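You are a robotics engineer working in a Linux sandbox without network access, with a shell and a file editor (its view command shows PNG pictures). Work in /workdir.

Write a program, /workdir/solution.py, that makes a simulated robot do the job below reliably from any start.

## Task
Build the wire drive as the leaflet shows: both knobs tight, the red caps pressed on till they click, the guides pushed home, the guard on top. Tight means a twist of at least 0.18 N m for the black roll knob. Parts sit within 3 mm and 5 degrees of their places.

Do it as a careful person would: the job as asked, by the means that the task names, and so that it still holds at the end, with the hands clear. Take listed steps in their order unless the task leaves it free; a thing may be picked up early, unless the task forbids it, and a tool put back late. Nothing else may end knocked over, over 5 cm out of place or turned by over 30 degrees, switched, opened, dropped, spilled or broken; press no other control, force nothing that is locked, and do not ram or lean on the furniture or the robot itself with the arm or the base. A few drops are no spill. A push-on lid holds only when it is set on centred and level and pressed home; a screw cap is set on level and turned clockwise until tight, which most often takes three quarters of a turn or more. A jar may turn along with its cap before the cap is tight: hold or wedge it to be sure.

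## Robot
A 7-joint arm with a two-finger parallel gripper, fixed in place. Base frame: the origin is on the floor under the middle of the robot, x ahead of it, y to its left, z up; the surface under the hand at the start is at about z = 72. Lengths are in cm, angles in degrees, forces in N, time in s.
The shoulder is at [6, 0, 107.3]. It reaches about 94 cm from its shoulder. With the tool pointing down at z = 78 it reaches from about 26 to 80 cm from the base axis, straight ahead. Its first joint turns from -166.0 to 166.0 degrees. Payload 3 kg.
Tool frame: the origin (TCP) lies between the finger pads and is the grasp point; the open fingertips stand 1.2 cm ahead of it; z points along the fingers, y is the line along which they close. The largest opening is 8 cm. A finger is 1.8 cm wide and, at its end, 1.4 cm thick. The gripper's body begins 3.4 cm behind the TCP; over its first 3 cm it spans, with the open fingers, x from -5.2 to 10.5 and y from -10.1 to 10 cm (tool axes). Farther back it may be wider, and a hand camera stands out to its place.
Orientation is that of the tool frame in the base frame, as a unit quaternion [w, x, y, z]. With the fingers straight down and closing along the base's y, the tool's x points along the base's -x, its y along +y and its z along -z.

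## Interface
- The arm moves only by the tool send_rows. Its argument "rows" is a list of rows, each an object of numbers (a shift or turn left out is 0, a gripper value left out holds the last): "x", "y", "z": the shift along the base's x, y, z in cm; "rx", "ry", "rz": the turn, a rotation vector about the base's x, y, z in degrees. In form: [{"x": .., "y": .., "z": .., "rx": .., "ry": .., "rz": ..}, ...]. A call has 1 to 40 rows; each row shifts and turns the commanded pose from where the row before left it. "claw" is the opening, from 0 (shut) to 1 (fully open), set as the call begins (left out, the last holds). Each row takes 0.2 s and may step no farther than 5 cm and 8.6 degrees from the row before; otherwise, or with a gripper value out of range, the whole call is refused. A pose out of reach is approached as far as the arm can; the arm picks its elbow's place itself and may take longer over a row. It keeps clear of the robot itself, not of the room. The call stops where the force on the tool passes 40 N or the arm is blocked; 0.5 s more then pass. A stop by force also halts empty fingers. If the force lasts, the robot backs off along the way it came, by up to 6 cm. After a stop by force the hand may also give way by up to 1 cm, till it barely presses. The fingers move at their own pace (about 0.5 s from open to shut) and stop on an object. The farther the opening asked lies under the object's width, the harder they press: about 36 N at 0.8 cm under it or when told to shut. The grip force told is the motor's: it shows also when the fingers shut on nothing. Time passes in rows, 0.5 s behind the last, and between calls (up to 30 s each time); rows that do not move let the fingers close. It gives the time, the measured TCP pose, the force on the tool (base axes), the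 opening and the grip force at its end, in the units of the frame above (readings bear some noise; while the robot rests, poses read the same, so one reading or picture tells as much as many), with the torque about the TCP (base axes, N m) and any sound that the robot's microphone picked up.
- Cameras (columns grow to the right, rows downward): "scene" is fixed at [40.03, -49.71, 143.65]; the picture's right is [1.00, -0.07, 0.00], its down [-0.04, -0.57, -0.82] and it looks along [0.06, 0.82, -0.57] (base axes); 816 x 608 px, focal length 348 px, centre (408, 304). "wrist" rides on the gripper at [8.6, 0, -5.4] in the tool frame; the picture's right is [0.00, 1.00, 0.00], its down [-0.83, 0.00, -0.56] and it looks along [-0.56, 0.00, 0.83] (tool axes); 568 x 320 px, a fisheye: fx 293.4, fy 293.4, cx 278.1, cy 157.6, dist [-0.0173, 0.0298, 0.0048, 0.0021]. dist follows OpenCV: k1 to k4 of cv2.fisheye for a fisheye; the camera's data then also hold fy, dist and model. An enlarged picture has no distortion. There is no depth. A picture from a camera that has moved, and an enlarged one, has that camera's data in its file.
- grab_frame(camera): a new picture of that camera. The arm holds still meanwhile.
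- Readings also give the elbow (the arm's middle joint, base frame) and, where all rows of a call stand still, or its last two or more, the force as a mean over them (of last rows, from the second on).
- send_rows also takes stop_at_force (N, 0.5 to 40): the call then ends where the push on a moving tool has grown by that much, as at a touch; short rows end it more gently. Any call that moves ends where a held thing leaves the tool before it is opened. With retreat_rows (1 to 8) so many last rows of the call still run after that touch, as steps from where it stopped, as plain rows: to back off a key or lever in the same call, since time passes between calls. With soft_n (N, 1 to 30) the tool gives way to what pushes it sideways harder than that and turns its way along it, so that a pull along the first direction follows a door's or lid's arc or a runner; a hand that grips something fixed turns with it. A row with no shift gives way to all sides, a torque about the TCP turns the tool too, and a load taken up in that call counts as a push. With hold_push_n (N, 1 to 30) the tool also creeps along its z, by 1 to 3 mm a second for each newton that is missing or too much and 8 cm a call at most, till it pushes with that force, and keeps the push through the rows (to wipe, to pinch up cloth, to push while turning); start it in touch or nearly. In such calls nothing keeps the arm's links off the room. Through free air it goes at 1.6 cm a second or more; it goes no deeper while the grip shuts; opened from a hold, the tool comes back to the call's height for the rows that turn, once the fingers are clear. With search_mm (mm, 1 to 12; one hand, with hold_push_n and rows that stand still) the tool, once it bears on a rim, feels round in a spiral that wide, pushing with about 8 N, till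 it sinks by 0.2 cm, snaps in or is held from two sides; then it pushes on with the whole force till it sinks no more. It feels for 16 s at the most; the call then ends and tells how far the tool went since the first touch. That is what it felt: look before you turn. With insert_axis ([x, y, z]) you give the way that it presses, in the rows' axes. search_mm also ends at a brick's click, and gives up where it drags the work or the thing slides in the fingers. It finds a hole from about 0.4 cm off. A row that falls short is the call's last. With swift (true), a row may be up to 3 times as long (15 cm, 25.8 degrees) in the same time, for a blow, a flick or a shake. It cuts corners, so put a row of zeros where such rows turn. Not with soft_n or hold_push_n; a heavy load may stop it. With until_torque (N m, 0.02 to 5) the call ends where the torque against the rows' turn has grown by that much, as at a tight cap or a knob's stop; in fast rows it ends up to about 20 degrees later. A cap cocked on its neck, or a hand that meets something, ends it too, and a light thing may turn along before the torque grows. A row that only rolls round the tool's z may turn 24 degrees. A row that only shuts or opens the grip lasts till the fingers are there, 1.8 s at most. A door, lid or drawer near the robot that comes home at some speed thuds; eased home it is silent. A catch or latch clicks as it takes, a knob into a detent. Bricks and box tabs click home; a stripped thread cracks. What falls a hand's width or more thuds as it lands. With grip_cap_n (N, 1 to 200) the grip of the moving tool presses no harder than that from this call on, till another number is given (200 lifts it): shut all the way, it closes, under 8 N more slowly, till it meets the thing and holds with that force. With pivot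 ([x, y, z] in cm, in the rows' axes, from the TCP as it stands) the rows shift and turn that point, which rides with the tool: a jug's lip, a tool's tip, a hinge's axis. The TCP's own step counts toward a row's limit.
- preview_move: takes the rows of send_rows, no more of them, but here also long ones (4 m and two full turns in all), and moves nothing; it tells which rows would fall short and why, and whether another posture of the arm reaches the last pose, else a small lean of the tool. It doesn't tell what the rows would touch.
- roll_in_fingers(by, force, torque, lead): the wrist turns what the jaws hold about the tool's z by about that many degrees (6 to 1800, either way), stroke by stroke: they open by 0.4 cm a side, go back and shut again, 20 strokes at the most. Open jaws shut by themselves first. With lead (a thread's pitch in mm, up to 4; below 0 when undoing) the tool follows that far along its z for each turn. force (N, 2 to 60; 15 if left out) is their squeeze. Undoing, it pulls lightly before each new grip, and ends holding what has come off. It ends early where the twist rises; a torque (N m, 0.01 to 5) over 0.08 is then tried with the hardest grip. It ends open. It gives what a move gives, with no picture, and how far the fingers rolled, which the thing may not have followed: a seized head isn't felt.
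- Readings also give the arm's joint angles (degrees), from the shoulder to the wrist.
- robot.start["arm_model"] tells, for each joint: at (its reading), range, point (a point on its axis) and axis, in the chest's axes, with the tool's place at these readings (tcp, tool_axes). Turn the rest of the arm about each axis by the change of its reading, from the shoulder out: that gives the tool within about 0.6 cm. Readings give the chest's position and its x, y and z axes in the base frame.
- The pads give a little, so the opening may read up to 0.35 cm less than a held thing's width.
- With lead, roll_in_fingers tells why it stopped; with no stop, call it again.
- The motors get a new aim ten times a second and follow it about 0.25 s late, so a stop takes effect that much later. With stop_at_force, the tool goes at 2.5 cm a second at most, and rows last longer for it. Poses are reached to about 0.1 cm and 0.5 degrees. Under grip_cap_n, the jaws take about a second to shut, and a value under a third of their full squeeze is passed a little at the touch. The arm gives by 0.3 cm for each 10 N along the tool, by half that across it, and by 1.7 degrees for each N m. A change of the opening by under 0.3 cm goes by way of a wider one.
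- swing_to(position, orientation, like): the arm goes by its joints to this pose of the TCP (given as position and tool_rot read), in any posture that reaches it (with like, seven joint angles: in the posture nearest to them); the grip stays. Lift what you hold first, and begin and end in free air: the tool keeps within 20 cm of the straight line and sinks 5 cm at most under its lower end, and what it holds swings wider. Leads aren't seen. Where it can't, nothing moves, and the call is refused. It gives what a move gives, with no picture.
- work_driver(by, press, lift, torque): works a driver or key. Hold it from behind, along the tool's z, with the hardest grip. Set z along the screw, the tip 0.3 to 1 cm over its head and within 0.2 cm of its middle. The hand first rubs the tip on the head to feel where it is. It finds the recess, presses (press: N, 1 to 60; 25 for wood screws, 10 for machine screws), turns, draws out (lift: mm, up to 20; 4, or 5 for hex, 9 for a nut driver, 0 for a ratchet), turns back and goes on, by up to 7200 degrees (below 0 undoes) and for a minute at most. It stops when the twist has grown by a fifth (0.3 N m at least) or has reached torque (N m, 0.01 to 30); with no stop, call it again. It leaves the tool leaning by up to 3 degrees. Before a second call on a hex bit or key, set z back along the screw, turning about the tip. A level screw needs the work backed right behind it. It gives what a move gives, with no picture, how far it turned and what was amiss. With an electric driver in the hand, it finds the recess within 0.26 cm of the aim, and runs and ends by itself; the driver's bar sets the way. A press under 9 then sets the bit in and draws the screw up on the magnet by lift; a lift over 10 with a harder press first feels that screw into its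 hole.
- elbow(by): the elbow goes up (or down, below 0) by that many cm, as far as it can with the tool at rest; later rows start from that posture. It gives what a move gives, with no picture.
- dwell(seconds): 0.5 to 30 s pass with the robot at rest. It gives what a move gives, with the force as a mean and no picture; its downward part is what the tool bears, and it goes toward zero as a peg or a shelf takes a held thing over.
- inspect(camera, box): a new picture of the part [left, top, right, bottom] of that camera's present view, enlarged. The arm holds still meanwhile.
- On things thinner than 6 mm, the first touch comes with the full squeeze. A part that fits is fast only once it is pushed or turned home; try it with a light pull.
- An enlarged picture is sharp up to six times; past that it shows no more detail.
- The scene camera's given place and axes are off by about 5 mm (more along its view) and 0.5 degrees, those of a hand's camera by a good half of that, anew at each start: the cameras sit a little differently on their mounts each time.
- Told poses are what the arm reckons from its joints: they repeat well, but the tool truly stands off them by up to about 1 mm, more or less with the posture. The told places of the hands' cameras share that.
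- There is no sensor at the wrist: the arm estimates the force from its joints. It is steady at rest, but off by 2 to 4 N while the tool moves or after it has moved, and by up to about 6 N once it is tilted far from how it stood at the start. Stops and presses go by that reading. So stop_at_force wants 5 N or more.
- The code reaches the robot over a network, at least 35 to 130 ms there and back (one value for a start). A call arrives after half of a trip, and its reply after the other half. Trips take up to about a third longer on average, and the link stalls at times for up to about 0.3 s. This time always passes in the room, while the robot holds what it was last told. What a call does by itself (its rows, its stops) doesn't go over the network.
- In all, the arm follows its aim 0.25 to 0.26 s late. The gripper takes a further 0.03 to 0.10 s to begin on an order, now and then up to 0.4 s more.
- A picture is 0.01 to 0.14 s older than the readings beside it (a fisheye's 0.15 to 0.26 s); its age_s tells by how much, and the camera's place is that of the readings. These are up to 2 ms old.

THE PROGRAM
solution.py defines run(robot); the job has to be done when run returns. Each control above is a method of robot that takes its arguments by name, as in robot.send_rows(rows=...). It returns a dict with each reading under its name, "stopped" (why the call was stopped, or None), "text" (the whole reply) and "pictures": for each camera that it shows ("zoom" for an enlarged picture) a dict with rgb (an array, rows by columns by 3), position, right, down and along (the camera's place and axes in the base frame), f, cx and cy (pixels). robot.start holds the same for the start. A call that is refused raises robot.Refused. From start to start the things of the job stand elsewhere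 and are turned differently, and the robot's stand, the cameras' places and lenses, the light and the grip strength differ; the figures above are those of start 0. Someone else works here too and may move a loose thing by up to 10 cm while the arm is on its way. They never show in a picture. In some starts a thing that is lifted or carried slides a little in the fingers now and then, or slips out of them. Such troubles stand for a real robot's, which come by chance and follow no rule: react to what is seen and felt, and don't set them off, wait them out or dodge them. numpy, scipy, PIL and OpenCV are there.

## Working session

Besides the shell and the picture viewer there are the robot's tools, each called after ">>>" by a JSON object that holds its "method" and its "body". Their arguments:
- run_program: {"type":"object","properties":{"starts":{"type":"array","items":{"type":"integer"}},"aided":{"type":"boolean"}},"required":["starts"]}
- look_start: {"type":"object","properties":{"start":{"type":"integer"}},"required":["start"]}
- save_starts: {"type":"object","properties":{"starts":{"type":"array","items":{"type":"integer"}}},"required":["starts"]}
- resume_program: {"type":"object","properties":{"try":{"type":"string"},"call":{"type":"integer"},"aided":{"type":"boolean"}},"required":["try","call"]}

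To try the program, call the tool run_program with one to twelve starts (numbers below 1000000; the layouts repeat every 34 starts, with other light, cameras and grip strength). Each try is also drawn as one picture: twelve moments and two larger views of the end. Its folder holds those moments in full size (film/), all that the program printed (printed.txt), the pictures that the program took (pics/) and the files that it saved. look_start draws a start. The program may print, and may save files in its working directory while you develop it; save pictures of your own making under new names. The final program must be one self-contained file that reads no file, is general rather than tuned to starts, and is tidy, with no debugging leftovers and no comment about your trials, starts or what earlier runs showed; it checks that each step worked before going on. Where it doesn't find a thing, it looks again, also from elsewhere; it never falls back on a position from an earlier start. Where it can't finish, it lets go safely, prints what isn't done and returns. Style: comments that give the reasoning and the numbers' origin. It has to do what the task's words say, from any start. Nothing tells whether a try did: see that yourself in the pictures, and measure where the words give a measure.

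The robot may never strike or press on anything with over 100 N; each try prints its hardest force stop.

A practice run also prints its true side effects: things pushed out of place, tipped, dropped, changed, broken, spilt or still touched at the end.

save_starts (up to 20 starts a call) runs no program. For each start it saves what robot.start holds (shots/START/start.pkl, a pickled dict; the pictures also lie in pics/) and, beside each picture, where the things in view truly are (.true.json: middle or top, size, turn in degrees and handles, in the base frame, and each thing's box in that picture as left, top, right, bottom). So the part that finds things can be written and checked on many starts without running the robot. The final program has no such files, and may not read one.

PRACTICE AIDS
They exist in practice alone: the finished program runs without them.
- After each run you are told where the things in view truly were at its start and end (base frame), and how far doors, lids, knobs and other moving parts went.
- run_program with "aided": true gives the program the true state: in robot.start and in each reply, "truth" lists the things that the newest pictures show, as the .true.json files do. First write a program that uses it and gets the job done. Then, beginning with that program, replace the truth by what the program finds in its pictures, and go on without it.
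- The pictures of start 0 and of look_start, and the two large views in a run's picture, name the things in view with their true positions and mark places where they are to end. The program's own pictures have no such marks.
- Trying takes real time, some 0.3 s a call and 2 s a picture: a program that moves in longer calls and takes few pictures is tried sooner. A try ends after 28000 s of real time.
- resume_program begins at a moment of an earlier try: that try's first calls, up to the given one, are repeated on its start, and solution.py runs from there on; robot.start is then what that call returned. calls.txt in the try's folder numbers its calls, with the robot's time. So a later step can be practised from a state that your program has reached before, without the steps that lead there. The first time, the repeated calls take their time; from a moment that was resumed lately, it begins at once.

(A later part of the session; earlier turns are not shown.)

```bash
cd /workdir; ls; ls dev src; wc -l src/*
```

```text
data
dev
pics
runs
shots
solution.py
src
start0
v
dev:
aid.py
base0.py
build.sh
cal.py
col.py
collect.py
e1.py
e2.py
e3.py
e4.py
e5.py
e6.py
ed.py
grid.py
holds.py
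hops.py
idf.py
idf2.py
idg.py
idg2.py
idh.py
idp.py
idp2.py
idq.py
lg.sh
lib.py
m1.py
m2.py
mkreg.py
mont.py
o1.py
o2.py
off.py
oldlib.py
ortho0.py
reg.py
rv.py
show.py
sol_025.py
sv.py
sv2.py
t1.py
t10.py
t11.py
t12.py
t13.py
t14.py
t15.py
t16.py
t2.py
t3.py
t4.py
t5.py
t6.py
t7.py
t8.py
t9.py
t_find.py
tab.py
tab2.py
tb.py
tg.py
tg2.py
tg3.py
util.py
x1.py
x2.py
xc.py
xs.py

src:
00_head.py
10_geometry.py
20_view.py
25_fit.py
30_models.py
35_find.py
40_survey.py
50_arm.py
55_plan.py
60_look.py
70_build.py
80_assemble.py
90_run.py
    11 src/00_head.py
   247 src/10_geometry.py
    96 src/20_view.py
    85 src/25_fit.py
   230 src/30_models.py
   235 src/35_find.py
   109 src/40_survey.py
   181 src/50_arm.py
   383 src/55_plan.py
   218 src/60_look.py
   142 src/70_build.py
   282 src/80_assemble.py
    12 src/90_run.py
  2231 total
```

```bash
cd /workdir; cat dev/build.sh; cat dev/aid.py; cat dev/off.py; cat dev/lg.sh; cat dev/sv2.py; cat dev/ed.py
```

```text
#!/bin/bash
cd /workdir; cat src/*.py "$@" > solution.py; cat src/*.py > dev/lib.py; python3 -c "import ast;ast.parse(open('solution.py').read())"


# ---- development only ----
import pickle,time
np.set_printoptions(suppress=True,precision=3,linewidth=170)
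LOG=[]
def log(*a): print(f"[{LOG[0].arm.reply.get('t',0):6.1f}]",*a,flush=True)
def ps(P): return f"{P.p.round(3)} {turn_vector(P.R).round(1)}"
PICS=[]; STORED=[]
_pic=Arm.picture
def _picture(self,point,radius):
    v=_pic(self,point,radius); v.n=len(PICS)+len(STORED); PICS.append(v); v.marks=[]; v.opening=self.opening; v.tool=self.pose; v.t=self.reply.get('t',0)
    if len(PICS)>7: flush(PICS.pop(0))
    return v
Arm.picture=_picture
def flush(v):
    im=(255*(v.rgb/255.)**.75).astype(np.uint8).copy()
    for px,col in v.marks:
        for u in px: cv2.circle(im,tuple((u*16).astype(int).tolist()),12,col,-1,cv2.LINE_AA,4)
    cv2.imwrite(f'm{v.n:03d}.jpg',im[...,::-1])
    STORED.append(dict(jpg=cv2.imencode('.jpg',v.rgb,[cv2.IMWRITE_JPEG_QUALITY,97,cv2.IMWRITE_JPEG_SAMPLING_FACTOR,0x111111])[1],f=v.f,c=v.centre,cam=(v.camera.p,v.camera.R),tool=(v.tool.p,v.tool.R),opening=v.opening,t=v.t,note=getattr(v,'note',{})))
def dump_pics():
    for v in PICS: flush(v)
    pickle.dump(STORED,open('views.pkl','wb'))
def mark(v,shape,pose,screens,col): v.marks.append((v.pixels(pose(shape.visible_edges(v,pose,screens)[:,:3])),col))
def note(v,**k): v.note={**getattr(v,'note',{}),**k}
def wrap_method(cls,name,after):
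    old=getattr(cls,name)
    def new(self,*a,**k):
        t=time.process_time(); r=old(self,*a,**k); after(self,r,time.process_time()-t,*a,**k); return r
    setattr(cls,name,new)
def _mh(b,r,dt,view,*a,**k):
    H=b.bench.housing; log(f'  housing #{view.n} {r} a={LASTFIT[0]:.2f}',ps(H)); mark(view,b.bench.drive_shape,H,(b.hold.solid.placed(b.arm.pose) if b.hold else Solid()),(0,255,0)); note(view,housing=(H.p,H.R),done=len(b.bench.done))
wrap_method(Scout,'measure_housing',_mh)
def _mo(b,r,dt,view,*a,**k):
    h=b.hold
    if h is None: return
    log(f'  hold #{view.n} a={r:.2f} open {b.arm.opening}',h.pose.p.round(3),'axis',h.pose.axis.round(3),'spin',round(heading(h.pose.R[:,0]),1)); mark(view,h.kind.shape,b.arm.pose*h.pose,Solid(),(255,0,255)); note(view,hold=(h.kind.name,h.pose.p,h.pose.R))
wrap_method(Handler,'measure_hold',_mo)
def _fp(f,r,dt,*a,**k):
    log(f"  found #{getattr(f.view,'n','?')} {dt:.1f}s",[(p.kind.name.split()[0][:3]+p.kind.name.split()[-1],round(float(p.score),2),p.pose.p.round(2).tolist(),round(angle_between(p.pose.axis,EZ))) for p in r[:8]])
    for p in r: mark(f.view,p.kind.shape,p.pose,Solid(),(0,255,255))
wrap_method(Finder,'parts',_fp)
def _call(a,r,dt,control,aim=None,**k):
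    n=len(k.pop('rows',[])); extra=[l for l in r['text'].split('\n') if any(w in l.lower() for w in('heard','sound','click','crack','thud','stop','rolled','felt','sank','went','short'))]
    if r['stopped'] or extra or VERBOSE: log(f'   {control} n={n}',k,'->',a.pose.p.round(3),'err',None if aim is None else (a.pose.p-aim.p).round(3),'F',a.force.round(1),'M',r['moment'],'op',a.opening,'|',[e[:110] for e in extra] or r['stopped'])
wrap_method(Arm,'call',_call)
VERBOSE=False
import io,os
def save_ck(b,name):
    G=globals(); ids={id(v):k for k,v in G.items() if isinstance(v,(Kind,Shape,type)) and getattr(v,'__module__',__name__)==__name__}
    class P(pickle.Pickler):
        def persistent_id(s,o):
            if isinstance(o,Seat): return ('s',SEATS.index(o))
            if o is b.arm.robot: return ('r',0)
            if id(o) in ids: return ('g',ids[id(o)])
    keep=b.arm.reply; b.arm.reply={'t':keep['t']}; b.arm.lens.known_slopes={}
    P(open(f'ck_{name}.pkl','wb')).dump(b); b.arm.reply=keep
def load_ck(robot,f):
    class U(pickle.Unpickler):
        def persistent_load(s,i): return SEATS[i[1]] if i[0]=='s' else robot if i[0]=='r' else globals()[i[1]]
    b=U(open(f,'rb')).load(); b.arm.read(robot.start); return b
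def _is(b,r,dt,seat):
    v=PICS[-1]; mark(v,seat.kind.shape,b.bench.housing*seat.pose*r[0],Solid(),(255,0,255)); log(f'  seated #{v.n} a={r[1]:.2f}',ps(r[0]))
wrap_method(Builder,'inspect_seat',_is)
wrap_method(Builder,'proud',lambda b,r,dt,seat:log('  proud',round(r,2),'F',b.arm.force.round(1)))
def _en(b,r,dt,seat,tool):
    home=b.bench.housing*seat.pose; tip=(b.arm.pose*b.hold.pose)(-EZ*seat.kind.half_height); d=tip-home.p; y=tool.R[:,1]
    log('  entered',seat.kind.name,'|',round(float(d@np.cross(y,home.axis)),3),round(float(d@y),3))
wrap_method(Builder,'enter',_en)
wrap_method(Builder,'twist',lambda b,r,dt:log('  twist',round(r,3),'grip',b.arm.reply['finger_force'],b.arm.pose.p))
wrap_method(Builder,'screw',lambda b,r,dt,*a:log('  screwed',round(r,3)))
wrap_method(Planner,'sweep',lambda b,r,dt,*a:log('  sweep',r))

LASTFIT=[0]
_fit=fit
def fit(*a,**k):
    r=_fit(*a,**k); LASTFIT[0]=r[1]; return r
_fs=find_shape
def find_shape(shape,around,reach,yaws,views,*a,**k):
    t=time.process_time(); r=_fs(shape,around,reach,yaws,views,*a,**k); name=[n for n,v in globals().items() if v is shape] or ['GUARD' if shape is GUARD.shape else 'DRIVE']
    log(f'  shape {name[0]} a={r[1]:.2f}',ps(r[0]),round(time.process_time()-t,1),'s')
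    for v in views:
        if hasattr(v,'marks'): mark(v,shape,r[0],Solid(),(0,255,0))
    return r
def _sv(b,r,dt):
    log('  survey',round(dt),'s white',b.white,[(p.kind.name.split()[0][:3]+p.kind.name.split()[-1],round(float(p.score),2),p.pose.p.round(1).tolist()) for k in LOOSE_KINDS+[GUARD] for p in b.bench.likeliest(k)[:b.bench.wanted(k)+1]]); SURVEYS.append(0); save_ck(b,f'survey{len(SURVEYS)}')
wrap_method(Scout,'survey',_sv)
wrap_method(Handler,'choose',lambda b,r,dt,seat:log('  plan',round(r[2].cost,2),r[2].tool.p,'yaw',round(tool_yaw(r[2].tool.R)),'lean',round(angle_between(r[2].tool.axis,-EZ)),r[2].hold.pose.p,'askew',round(angle_between(r[2].hold.pose.axis,-EZ)),f'{dt:.1f}s'))
wrap_method(Handler,'put_down',lambda b,r,dt,*a:log('  put down',b.bench.loose[-1].pose.p))
wrap_method(Builder,'press',lambda b,r,dt,*a:log('  pressed',r,b.arm.heard))
wrap_method(Handler,'take',lambda b,r,dt,*a:(log('  grip',b.arm.reply['finger_force']),save_ck(b,f'{len(b.bench.done)}_{b.arm.reply["t"]:.0f}h')))
_att=Builder.attempt
def _attempt(b,seat):
    if sum(n==len(b.bench.done) for n,_ in SETBACKS)>=MAXSET: raise KeyError("too many setbacks")
    log('===',len(b.bench.done),seat.kind.name,'(held)' if b.hold else ''); save_ck(b,f'{len(b.bench.done)}_{b.arm.reply["t"]:.0f}'); return _att(b,seat)
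Builder.attempt=_attempt
_inst=Builder.install
def _install(b,pl,seat,plan):
    log('  seating',round(plan.cost,2),'yaw',round(wrap(tool_yaw(plan.tool.R)-b.bench.housing.yaw)),'drop',round((b.bench.housing*seat.pose).local(plan.part.p)[2],2)); return _inst(b,pl,seat,plan)
Builder.install=_install
_init=Builder.__init__
def _init2(b,robot): _init(b,robot); LOG.append(b)
Builder.__init__=_init2
wrap_method(Arm,'calibrate',lambda a,r,dt:log('calib',round(r,2),a.lens.eye))
_run=run; CK=None
def run(robot):
    import traceback
    try:
        if CK:
            b=load_ck(robot,CK); LOG.append(b)
            for seat in SEATS[len(b.bench.done):NSEATS]:
                if not b.build(seat): break
            b.retire()
        else: _run(robot)
    except Exception: log('CRASH',traceback.format_exc())
    finally:
        dump_pics(); print('\n'*3+' '*2600); print('END',len(LOG[0].bench.done),'done;',SETBACKS)
SURVEYS=[]; MAXSET=5; NSEATS=14; SETBACKS=[]
_si=Setback.__init__
def _si2(e,*a): Exception.__init__(e,*a); log('SETBACK',*a); SETBACKS.append((len(LOG[0].bench.done),a[0][:30]))
Setback.__init__=_si2
import sys,pickle,time,glob,re; sys.path.insert(0,'/workdir/dev')
import lib
from lib import *
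np.set_printoptions(suppress=True,precision=3,linewidth=170)
class FakeRobot:
    class Refused(Exception): pass
def ck(run,name):
    f=f'/workdir/runs/{run}/ck_{name}.pkl'
    if '*' in f: f=sorted(glob.glob(f),key=lambda s:int(re.findall(r'_(\d+)h?\.pkl',s)[0]))[0]
    class U(pickle.Unpickler):
        def persistent_load(s,i): return SEATS[i[1]] if i[0]=='s' else FakeRobot if i[0]=='r' else getattr(lib,i[1])
    return U(open(f,'rb')).load()
_V={}
def view(run,n):
    if run not in _V: _V.clear(); _V[run]=pickle.load(open(f'/workdir/runs/{run}/views.pkl','rb'))
    d=_V[run][n]; R=d['cam'][1]
    v=View(dict(rgb=cv2.imdecode(d['jpg'],1),f=d['f'],cx=d['c'][0],cy=d['c'][1],right=R[:,0],down=R[:,1],along=R[:,2],position=d['cam'][0])); v.tool=Pose(*d['tool'])
    v.opening=d['opening']; v.note=d['note']; v.t=d['t']; v.hand=(fingers(v.opening)+Solid(PALM.pieces[:1])).placed(v.tool); return v
def pp(parts): return [(p.kind.name.split()[0][:3]+p.kind.name.split()[-1],round(float(p.score),2),p.pose.p.round(2).tolist(),round(angle_between(p.pose.axis,EZ))) for p in parts]
def ps(P): return f"{P.p.round(3)} {turn_vector(P.R).round(1)}"
def draw(v,items=(),scale=1,gamma=.75):
    im=(255*(v.rgb/255.)**gamma).astype(np.uint8).copy()
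    if scale!=1: im=cv2.resize(im,None,fx=scale,fy=scale,interpolation=cv2.INTER_CUBIC)
    for shape,pose in items:
        for u in v.pixels(pose(shape.visible_edges(v,pose,Solid())[:,:3])): cv2.circle(im,tuple((((u+.5)*scale-.5)*16).astype(int).tolist()),12,(0,255,255),-1,cv2.LINE_AA,4)
    return im
def show(ims,cols=3,size=500,name='g'):
    ims=[cv2.resize(i if i.ndim==3 else np.repeat(np.uint8(255*np.clip(i,0,1))[...,None],3,2),(size,size),interpolation=cv2.INTER_AREA) for i in ims]
    ims+=[0*ims[0]]*(-len(ims)%cols)
    cv2.imwrite(f'/workdir/v/{name}.jpg',np.vstack([np.hstack(ims[i:i+cols]) for i in range(0,len(ims),cols)])[...,::-1])
def relief_image(b,pl,centre,half=25,marks=()):
    g=grid(np.arange(half,-half,-.1),np.arange(half,-half,-.1)); pts=np.c_[g+centre[:2],0*g[:,0]]
    h=-pl.relief.headroom(pts[:,None],0.1)[0].reshape(20*half,-1)-TABLE
    im=cv2.applyColorMap(np.uint8(np.clip(h/12,0,1)**.6*255),cv2.COLORMAP_TURBO)[...,::-1].copy()
    for p in marks:
        for q in np.atleast_2d(p): cv2.circle(im,(int((centre[1]+half-q[1])*10),int((centre[0]+half-q[0])*10)),1,(255,255,255),-1)
    return im
#!/bin/bash
# lg.sh run start from-pattern nlines [width]  (plain moves are left out unless ALL=1)
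f=/workdir/runs/$1_start$2/printed.txt
awk -v p="$3" 'index($0,p){f=1} f' $f | sed -e 's/  */ /g' -e "s/'//g" -e 's/\[ /[/g' -e 's/ \]/]/g' -e 's/stops so far: [0-9]*, the hardest at [0-9]* N,* *//' -e 's/np.float64//g' -e 's/: the force on the tool changed.*//' -e 's/ M \[[^]]*\]//' -e 's/send_rows //' | grep -v '| \[\]$' | grep -v "trying again" | head -$4 | cut -c1-${5:-200}
import sys,json,os; sys.path.insert(0,'/workdir/dev')
from off import *
import lib
from multiprocessing import Pool
cv2.setNumThreads(1)
def scene(d):
    j=json.load(open(d+'/pics/000_scene.json')); j['rgb']=cv2.imread(d+'/pics/000_scene.png')[...,::-1].copy(); return View(j)
LOG=[]; _fs=lib.find_shape
def fs(shape,*a,**k):
    r=_fs(shape,*a,**k); LOG.append((shape,r)); return r
lib.find_shape=fs
def one(d):
    run=os.path.basename(d); n=int(run.split('start')[1])%34
    b=ck(run,'survey1'); bench=b.bench; bench.bin=Solid(); b.shunned=[]; LOG.clear(); t=time.process_time()
    views=[view(run,i) for i in range(1,7)]; old=bench.leaflet.wire.copy()
    try: b.find_furniture(scene(d),views)
    except Setback: return f'{n} FAILED {[round(r[1],2) for s,r in LOG]}'
    B=[r for s,r in LOG if s is BIN][0]
    head=f"{n:2d} leaf {[round(r[1],2) for s,r in LOG if s is LEAFLET]} d{abs(old.mean(0)-bench.leaflet.wire.mean(0)).max():.1f} bin {B[1]:.2f} {bench.table.local(B[0].p)[:2].round(1)} {wrap(B[0].yaw-bench.table.yaw):.0f}|"
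    T=json.load(open(glob.glob(f'/workdir/shots/{n}/pics/*scene*.true.json')[0])); T=T if isinstance(T,list) else T.get('things',T)
    bad=[]; real=[]
    for kind in LOOSE_KINDS+[GUARD]:
        ts=[np.array(t['centre']) for t in T if t['name']==kind.name]; ls=bench.likeliest(kind)
        for c in ts:
            m=[i for i,p in enumerate(ls) if np.linalg.norm(p.pose.p-c)<1.3]
            if not m: bad.append(f'MISS {kind.name}')
            else: real.append(ls[m[0]]); real[-1].pose=Pose([*c[:2],real[-1].pose.p[2]],real[-1].pose.R)
    bench.loose=[p for p in real if p.kind is GUARD]
    bench.clutter=find_clutter(bench.table,views,b.white,bench.obstacles())
    bench.loose=real; out=[]; t=time.process_time()
    bench.clutter=bench.clutter[union(p.solid for p in real).distance(bench.clutter*[1,1,0]+EZ*BOARD_TOP)>1]
    for seat in SEATS:
        best=(np.inf,None)
        for part in bench.likeliest(seat.kind):
            for ease in (0,1,3):
                c=Planner(b.arm,bench.obstacles(part),shrunk(bench.clutter,ease)).pick(part,seat,bench.housing).cost
                if np.isfinite(c): break
            best=(c,part,ease)
            if np.isfinite(c): break
        if best[1] is None: out.append('--')
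        else:
            out.append(f'{best[0]:.0f}'+(f'e{best[2]}' if best[2] else '')); bench.loose.remove(best[1])
        bench.done.append(seat)
    return head+' '.join(out)+f' {bad or ""} {time.process_time()-t:.0f}s'
if __name__=='__main__':
    ds={int(d.split('start')[1])%34:d for a in sys.argv[1:] for d in sorted(glob.glob(f'/workdir/runs/{a}*')) if os.path.exists(d+'/ck_survey1.pkl')}
    for r in Pool(2).imap(one,[ds[k] for k in sorted(ds)]): print(r,flush=True)
def sub(f,a,b):
    f='/workdir/'+f; s=open(f).read(); assert s.count(a)==1,(f,s.count(a),a); open(f,'w').write(s.replace(a,b))
def cut(f,a,z,b):
    """replace from a up to (not including) z"""
    f='/workdir/'+f; s=open(f).read(); i=s.index(a); j=s.index(z,i+1) if z else len(s); open(f,'w').write(s[:i]+b+s[j:])
```

```bash
cd /workdir; cat src/00_head.py src/10_geometry.py src/20_view.py src/25_fit.py
```

```text
"""Builds the wire drive in the leaflet's order."""

from copy import copy
from dataclasses import dataclass
from functools import cached_property
from itertools import compress

import cv2
import numpy as np
from scipy.spatial import ConvexHull, cKDTree
from scipy.spatial.transform import Rotation


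# ---------------------------------------------------------------------------
# Geometry (cm and degrees throughout)
# ---------------------------------------------------------------------------

EX, EY, EZ = np.eye(3)


def turn(vector):
    """Rotation matrix of a rotation vector given in degrees."""
    return Rotation.from_rotvec(vector, degrees=True).as_matrix()


def turn_vector(matrix):
    return Rotation.from_matrix(matrix).as_rotvec(degrees=True)


def unit(v):
    return v / (np.linalg.norm(v, axis=-1, keepdims=True) + 1e-12)


def wrap(angle, period=360):
    return (angle + period / 2) % period - period / 2


def dot(a, b):
    return (a * b).sum(-1)


def heading(v):
    return np.degrees(np.arctan2(v[..., 1], v[..., 0]))


def angle_between(a, b):
    return np.degrees(np.arccos(np.clip(dot(unit(a), unit(b)), -1, 1)))


def shortest_turn(a, b):
    """The smallest rotation that takes direction a to direction b."""
    axis = np.cross(a, b)
    if np.linalg.norm(axis) < 1e-6:
        axis = np.cross(a, EX if abs(a[0]) < 0.9 else EY)
    return turn(unit(axis) * angle_between(a, b))


class Pose:
    """A rigid placement, or an array of them: pose * pose chains them, pose(points) maps points."""

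    def __init__(self, p=(0, 0, 0), R=np.eye(3)):
        self.p, self.R = np.array(p, float), np.array(R, float)

    def __mul__(self, other):
        return Pose(self.p + (self.R @ other.p[..., None])[..., 0], self.R @ other.R)

    def __getitem__(self, index):
        return Pose(self.p[index], self.R[index])

    def __call__(self, points):
        offset = self.p[:, None] if self.p.ndim > 1 and np.ndim(points) > 1 else self.p
        return np.asarray(points, float) @ self.R.swapaxes(-1, -2) + offset

    def local(self, points):
        return (np.asarray(points, float) - self.p) @ self.R

    def inverse(self):
        back = self.R.swapaxes(-1, -2)
        return Pose(-(back @ self.p[..., None])[..., 0], back)

    def shifted(self, by):
        return Pose(self.p + by, self.R)

    @property
    def axis(self):
        return self.R[..., 2]

    @property
    def yaw(self):
        return heading(self.R[..., 0])


def about(axis, angle):
    return turn(np.multiply.outer(angle, axis))


def level(p, yaw=0.0):
    return Pose(p, about(EZ, yaw))


def spun(pose, angle):
    return pose * Pose(R=about(EZ, angle))


def alike(a, b, distance, angle):
    turned = turn_vector(a.R @ b.R.T)
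    return (np.linalg.norm(a.p - b.p, axis=-1) < distance) & (np.linalg.norm(turned, axis=-1) < angle)


def stacked(poses):
    return Pose([pose.p for pose in poses], [pose.R for pose in poses])


class Solid:
    """A union of convex pieces. Each is the planes of its faces (outward normal and
    offset) and a wire of points along its sharp edges."""

    def __init__(self, pieces=()):
        self.pieces = list(pieces)

    def __add__(self, other):
        return Solid(self.pieces + other.pieces)

    @cached_property
    def planes(self):
        return np.vstack([planes for planes, _ in self.pieces])

    @cached_property
    def wire(self):
        return np.vstack([wire for _, wire in self.pieces])

    def per_piece(self, operation, values):
        starts = np.cumsum([0] + [len(planes) for planes, _ in self.pieces[:-1]])
        return operation.reduceat(values, starts, axis=1)

    def placed(self, pose):
        turned = [(planes[:, :3] @ pose.R.T, planes[:, 3], wire) for planes, wire in self.pieces]
        return Solid((np.c_[normals, offsets - normals @ pose.p], pose(wire)) for normals, offsets, wire in turned)

    def heights(self, points):
        return np.atleast_2d(points) @ self.planes[:, :3].T + self.planes[:, 3]

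    def distance(self, points):
        """Distance of each point from the surface, below zero inside. Off corners it errs low."""
        if not self.pieces:
            return np.full(len(np.atleast_2d(points)), np.inf)
        return self.per_piece(np.maximum, self.heights(points)).min(1)

    def near(self, points, reach):
        """The pieces within reach of any of the points."""
        if not self.pieces:
            return self
        close = self.per_piece(np.maximum, self.heights(points)).min(0) < reach
        return Solid(compress(self.pieces, close))

    def skin(self, spacing):
        """Points all over its surface."""
        points = []
        for planes, wire in self.pieces:
            spans = zip(wire.min(0), wire.max(0))
            cloud = grid(*[np.linspace(a, b, int((b - a) / spacing) + 2) for a, b in spans])
            heights = cloud @ planes[:, :3].T + planes[:, 3]
            onto_faces = cloud - heights.max(1, keepdims=True) * planes[heights.argmax(1), :3]
            points += [wire, onto_faces[abs(heights.max(1)) < spacing / 2]]
        points = np.vstack(points)
        return points[self.distance(points) < 0.05]

    def hides(self, points, eye, grow):
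        """Which points it hides from the eye, with its faces moved out by `grow`."""
        if not self.pieces or not len(points):
            return np.zeros(len(points), bool)
        start = self.heights(points) - grow
        rise = self.heights(eye) - grow - start
        crossing = -start / np.where(abs(rise) < 1e-9, 1e-9, rise)
        enter = self.per_piece(np.maximum, np.where(rise < 0, crossing, 0))
        leave = self.per_piece(np.minimum, np.where(rise < 0, 1, crossing))
        return (np.maximum(enter, 0) < np.minimum(leave, 1)).any(1)


def convex(corners, spacing=0.4):
    hull = ConvexHull(corners)
    wire = [hull.points[hull.vertices]]
    for face, neighbours in enumerate(hull.neighbors):
        for k, other in enumerate(neighbours):
            if face < other and angle_between(hull.equations[face, :3], hull.equations[other, :3]) > 25:
                a, b = hull.points[np.delete(hull.simplices[face], k)]
                wire.append(np.linspace(a, b, int(np.linalg.norm(b - a) / spacing) + 2)[1:-1])
    return Solid([(np.unique(hull.equations.round(5), axis=0), np.vstack(wire))])


def grid(*ticks):
    return np.stack(np.meshgrid(*ticks, indexing="ij"), -1).reshape(-1, len(ticks))


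def box(x, y, z, spacing=0.4):
    """A box from its (from, to) spans along x, y and z."""
    return convex(grid(x, y, z), spacing)


def cylinder(radius, z0, z1, x=0.0, y=0.0):
    return convex(np.vstack([ring(radius, z, 16, x, y)[:, :3] for z in (z0, z1)]), 1.0)


def union(solids):
    return sum(solids, Solid())


# Edges are arrays with one row for each sample: its point, then its direction.

def line(a, b, n):
    a, b = np.array(a, float), np.array(b, float)
    along = 0.05 + 0.9 * (np.arange(n) + 0.5) / n       # corners are left out
    return np.c_[a + along[:, None] * (b - a), np.tile(unit(b - a), (n, 1))]


def polygon(corners, z, n):
    return np.vstack([line([*a, z], [*b, z], n) for a, b in zip(corners, np.roll(corners, -1, 0))])


def rectangle(x, y, z, n):
    return polygon([(x[0], y[0]), (x[1], y[0]), (x[1], y[1]), (x[0], y[1])], z, n)


def hexagon(across_flats, z, n, x=0.0, y=0.0):
    """Its corners point along y."""
    t = np.radians(np.arange(30, 390, 60))
    return polygon(across_flats / 3 ** 0.5 * np.c_[np.cos(t), np.sin(t)] + [x, y], z, n)


def ring(radius, z, n, x=0.0, y=0.0):
    t = np.arange(n) * 2 * np.pi / n
    c, s = np.cos(t), np.sin(t)
    return np.c_[x + radius * c, y + radius * s, z + 0 * t, -s, c, 0 * t]


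def lobes(radius, depth, z, count=8):
    """A wavy ring, with a crest on x."""
    t = np.arange(6 * count) * np.pi / (3 * count)
    r, dr = radius + depth * np.cos(count * t), -count * depth * np.sin(count * t)
    c, s = np.cos(t), np.sin(t)
    return np.c_[r * c, r * s, z + 0 * t, unit(np.c_[dr * c - r * s, dr * s + r * c, 0 * t])]


def cuboid(x, y, z, n):
    uprights = [line([a, b, z[0]], [a, b, z[1]], n) for a in x for b in y]
    return np.vstack([rectangle(x, y, height, n) for height in z] + uprights)


def flanks(eye, radius, z0, z1, x=0.0, y=0.0):
    """The two lines along which an upright cylinder's wall turns from the eye."""
    d = eye[:2] - [x, y]
    towards, spread = np.arctan2(d[1], d[0]), np.arccos(min(1, radius / (np.hypot(*d) + 1e-9)))
    feet = [(x + radius * np.cos(t), y + radius * np.sin(t)) for t in (towards - spread, towards + spread)]
    return np.vstack([line([*foot, z0], [*foot, z1], 6) for foot in feet])


def moved_edges(pose, edges):
    return np.c_[pose(edges[:, :3]), edges[:, 3:] @ pose.R.T]


# ---------------------------------------------------------------------------
# Pictures
# ---------------------------------------------------------------------------

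class View:
    """One picture with its camera's pose (the told one unless another is given) and the hand in it."""

    def __init__(self, picture, camera=None, hand=Solid()):
        self.rgb, self.hand = picture["rgb"], hand
        self.f, self.centre = picture["f"], np.array([picture["cx"], picture["cy"]])
        self.fisheye = picture.get("dist")
        axes = np.array([picture[k] for k in ("right", "down", "along")], float).T
        self.camera = camera or Pose(picture["position"], Rotation.from_matrix(axes).as_matrix())
        self.size = np.array(self.rgb.shape[1::-1])
        self.known_slopes = {}

    def within(self, frame):
        """The same picture, with the camera's place given in another frame."""
        view = copy(self)
        view.camera, view.hand = frame.inverse() * self.camera, self.hand.placed(frame.inverse())
        return view

    @property
    def eye(self):
        return self.camera.p

    def pixels(self, points):
        q = self.camera.local(points)
        if self.fisheye is None:
            return self.centre + self.f * q[..., :2] / np.maximum(q[..., 2:], 1e-3)
        angle = np.arctan2(np.linalg.norm(q[..., :2], axis=-1), q[..., 2])
        bent = angle * (1 + sum(k * angle ** (2 * i + 2) for i, k in enumerate(self.fisheye)))
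        return self.centre + self.f * bent[..., None] * unit(q[..., :2])

    def shifted_pixels(self, points, shifts):
        """The points' pixels in an undistorted picture, with a row for each shift."""
        x, y, z = np.float32(self.camera.local(points).T[:, None]) + np.float32(shifts @ self.camera.R).T[..., None]
        zoom = np.float32(self.f) / np.maximum(z, 1e-3)
        return np.stack([x * zoom, y * zoom], -1) + np.float32(self.centre)

    def inside(self, pixels, border=3):
        return ((pixels > border) & (pixels < self.size - 1 - border)).all(-1)

    def shows(self, points, screens=Solid(), border=3):
        return self.inside(self.pixels(points), border) & ~(screens + self.hand).hides(points, self.eye, 0)

    def on_plane(self, pixels, z):
        """Where the rays of an undistorted picture meet the level plane at z."""
        q = (np.asarray(pixels, float) - self.centre) / self.f
        rays = np.concatenate([q, np.ones_like(q[..., :1])], -1) @ self.camera.R.T
        return self.eye + rays * (z - self.eye[2]) / np.minimum(rays[..., 2:], -1e-3)

    def scale(self, point):
        """Pixels per cm at that point."""
        return self.f / max(self.camera.local(point)[2], 1.0)

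    @cached_property
    def smooth(self):
        # The root evens out contrast, so that edges between dark faces count too.
        return cv2.GaussianBlur(np.sqrt(self.rgb.astype(np.float32) + 4), (0, 0), 1.0)

    def slopes(self, blur):
        """Products of the blurred picture's slopes (xx, yy, xy), from which the contrast
        across any direction follows."""
        if blur not in self.known_slopes:
            image = cv2.GaussianBlur(self.smooth, (0, 0), blur) * blur
            dx, dy = (cv2.Sobel(image, -1, *order, ksize=1) for order in ((1, 0), (0, 1)))
            self.known_slopes[blur] = np.stack([(dx * dx).sum(2), (dy * dy).sum(2), (dx * dy).sum(2)], -1) / 4
        return self.known_slopes[blur]

    def project_edges(self, edges):
        """Pixels of edge samples and the edges' normals in the picture."""
        at = self.pixels(edges[..., :3])
        along = unit(self.pixels(edges[..., :3] + 0.01 * edges[..., 3:]) - at)
        return at, along[..., ::-1] * [1, -1]

    def find_edges(self, at, normal, reach):
        """Distance along each normal to the best edge within reach, and its strength."""
        steps = np.arange(-reach - 1, reach + 1.01, 0.5)
        across = at[:, None] + steps[:, None] * normal[:, None]
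        along = (normal[:, ::-1] * [1, -1])[:, None]
        profile = np.mean([sample(self.smooth, across + k * along, cv2.INTER_CUBIC) for k in (-2, 0, 2)], 0)
        slope = np.linalg.norm(profile[:, 2:] - profile[:, :-2], axis=2)
        mid = slope[:, 1:-1]
        merit = ((mid >= slope[:, 2:]) & (mid > slope[:, :-2])) * mid * np.exp(-(steps[2:-2] / reach) ** 2)
        rows, best = np.arange(len(at)), merit.argmax(1)
        before, peak, after = (slope[rows, best + k] for k in range(3))
        fine = np.clip(0.25 * (before - after) / np.minimum(before - 2 * peak + after, -1e-6), -0.25, 0.25)
        return steps[best + 2] + fine, peak * (merit.max(1) > 0)


def sample(image, pixels, how=cv2.INTER_LINEAR):
    """The image's values at a two-dimensional array of pixels."""
    return cv2.remap(image, np.clip(pixels, -9, 9999).astype(np.float32), None, how, borderMode=cv2.BORDER_REPLICATE)


# ---------------------------------------------------------------------------
# Fitting shapes to pictures
# ---------------------------------------------------------------------------

class Shape:
    """A thing's solid and its sharp edges. `walls` are its upright cylinders
    (radius, from, to, x, y), whose outline depends on where the eye is."""

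    def __init__(self, edges, walls=(), solids=()):
        self.edges, self.walls, self.body = np.vstack(edges), walls, union(solids)
        self.solid = self.body + union(cylinder(*wall) for wall in walls)

    def visible_edges(self, view, pose, screens):
        """The edge samples that the view shows past the screens, in the thing's own frame."""
        eye = pose.local(view.eye)
        edges = np.vstack([self.edges] + [flanks(eye, *wall) for wall in self.walls])
        edges = edges[view.inside(view.pixels(pose(edges[:, :3])))]
        edges = edges[~self.solid.hides(edges[:, :3], eye, -0.02)]      # shrunk, to spare its own edges
        return edges[~(screens + view.hand).hides(pose(edges[:, :3]), view.eye, 0.04)]


class Pairing:
    """A shape's edges, each paired with the best edge near it in one picture."""

    def __init__(self, view, shape, pose, reach, screens):
        self.view, self.reach = view, max(2.5, reach * view.scale(pose.p))
        edges = shape.visible_edges(view, pose, screens)
        at, self.normal = view.project_edges(moved_edges(pose, edges))
        offset, strength = view.find_edges(at, self.normal, self.reach) if len(edges) else np.zeros((2, 0))
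        self.points, self.found = edges[:, :3], at + offset[:, None] * self.normal
        self.weight = np.clip((strength - 0.08) / 0.3, 0, 1)     # grain stays under 0.08

    def misses(self, pose):
        return ((self.view.pixels(pose(self.points)) - self.found) * self.normal).sum(1)

    def agreement(self, pose):
        """For each edge sample, from 0 to 1: whether the picture has an edge right there."""
        return np.sqrt(self.weight) * np.exp(-(self.misses(pose) / (0.6 * self.reach)) ** 2)


def nudged(pose, x):
    """The pose shifted and turned about its origin by x, in the base's axes."""
    return Pose(pose.p + x[:3], turn(x[3:]) @ pose.R)


def fit(shape, pose, views, spread, reaches, screens=Solid()):
    """Moves a shape till its edges lie on those in the views, looking for them within
    ever smaller reaches. `spread` says how far each of its six freedoms may be off.
    Returns the pose and the share of its edges that the pictures bear out."""
    x, spread = np.zeros(6), np.maximum(spread, 1e-5)
    for reach in reaches:
        pairs = [Pairing(view, shape, nudged(pose, x), reach, screens) for view in views]
        weight = np.concatenate([pair.weight for pair in pairs])
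        if len(weight) < 8:
            return pose, 0.0
        width = np.concatenate([np.full(len(pair.weight), pair.reach / 3) for pair in pairs])

        def misses(y):
            return np.concatenate([pair.misses(nudged(pose, y)) for pair in pairs]) / width

        miss = misses(x)
        slope = np.array([misses(x + 1e-3 * step) - miss for step in np.eye(6)]).T / 1e-3
        change = np.zeros(6)
        for _ in range(5):
            # Far-off pairs are mostly mistaken ones, so they count less and less.
            trust = 0.3 * weight / (1 + (miss + slope @ change) ** 2) ** 2
            change = -np.linalg.solve(slope.T @ (slope * trust[:, None]) + np.diag(spread ** -2.0),
                                      slope.T @ (trust * miss) + x / spread ** 2)
        x += change
    pose = nudged(pose, x)
    # A glimpse of one or two edges proves little, however well they match.
    return pose, float(sum(pair.agreement(pose).sum() for pair in pairs) / max(len(weight), 40))


def rate_shifts(shape, pose, view, shifts, blur, screens=Solid()):
    """Rates each shift of a shape by how much edge the picture has under its edges."""
    edges = moved_edges(pose, shape.visible_edges(view, pose, screens))
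    if len(edges) < 8:
        return np.zeros(len(shifts))
    normal = view.project_edges(edges)[1]
    slopes = sample(view.slopes(max(1, round(blur * view.scale(pose.p)))), view.shifted_pixels(edges[:, :3], shifts))
    across = np.einsum("snk,nk->sn", slopes, np.float32(np.c_[normal ** 2, 2 * normal.prod(1)]))
    return np.tanh(np.sqrt(abs(across))).mean(1)
```

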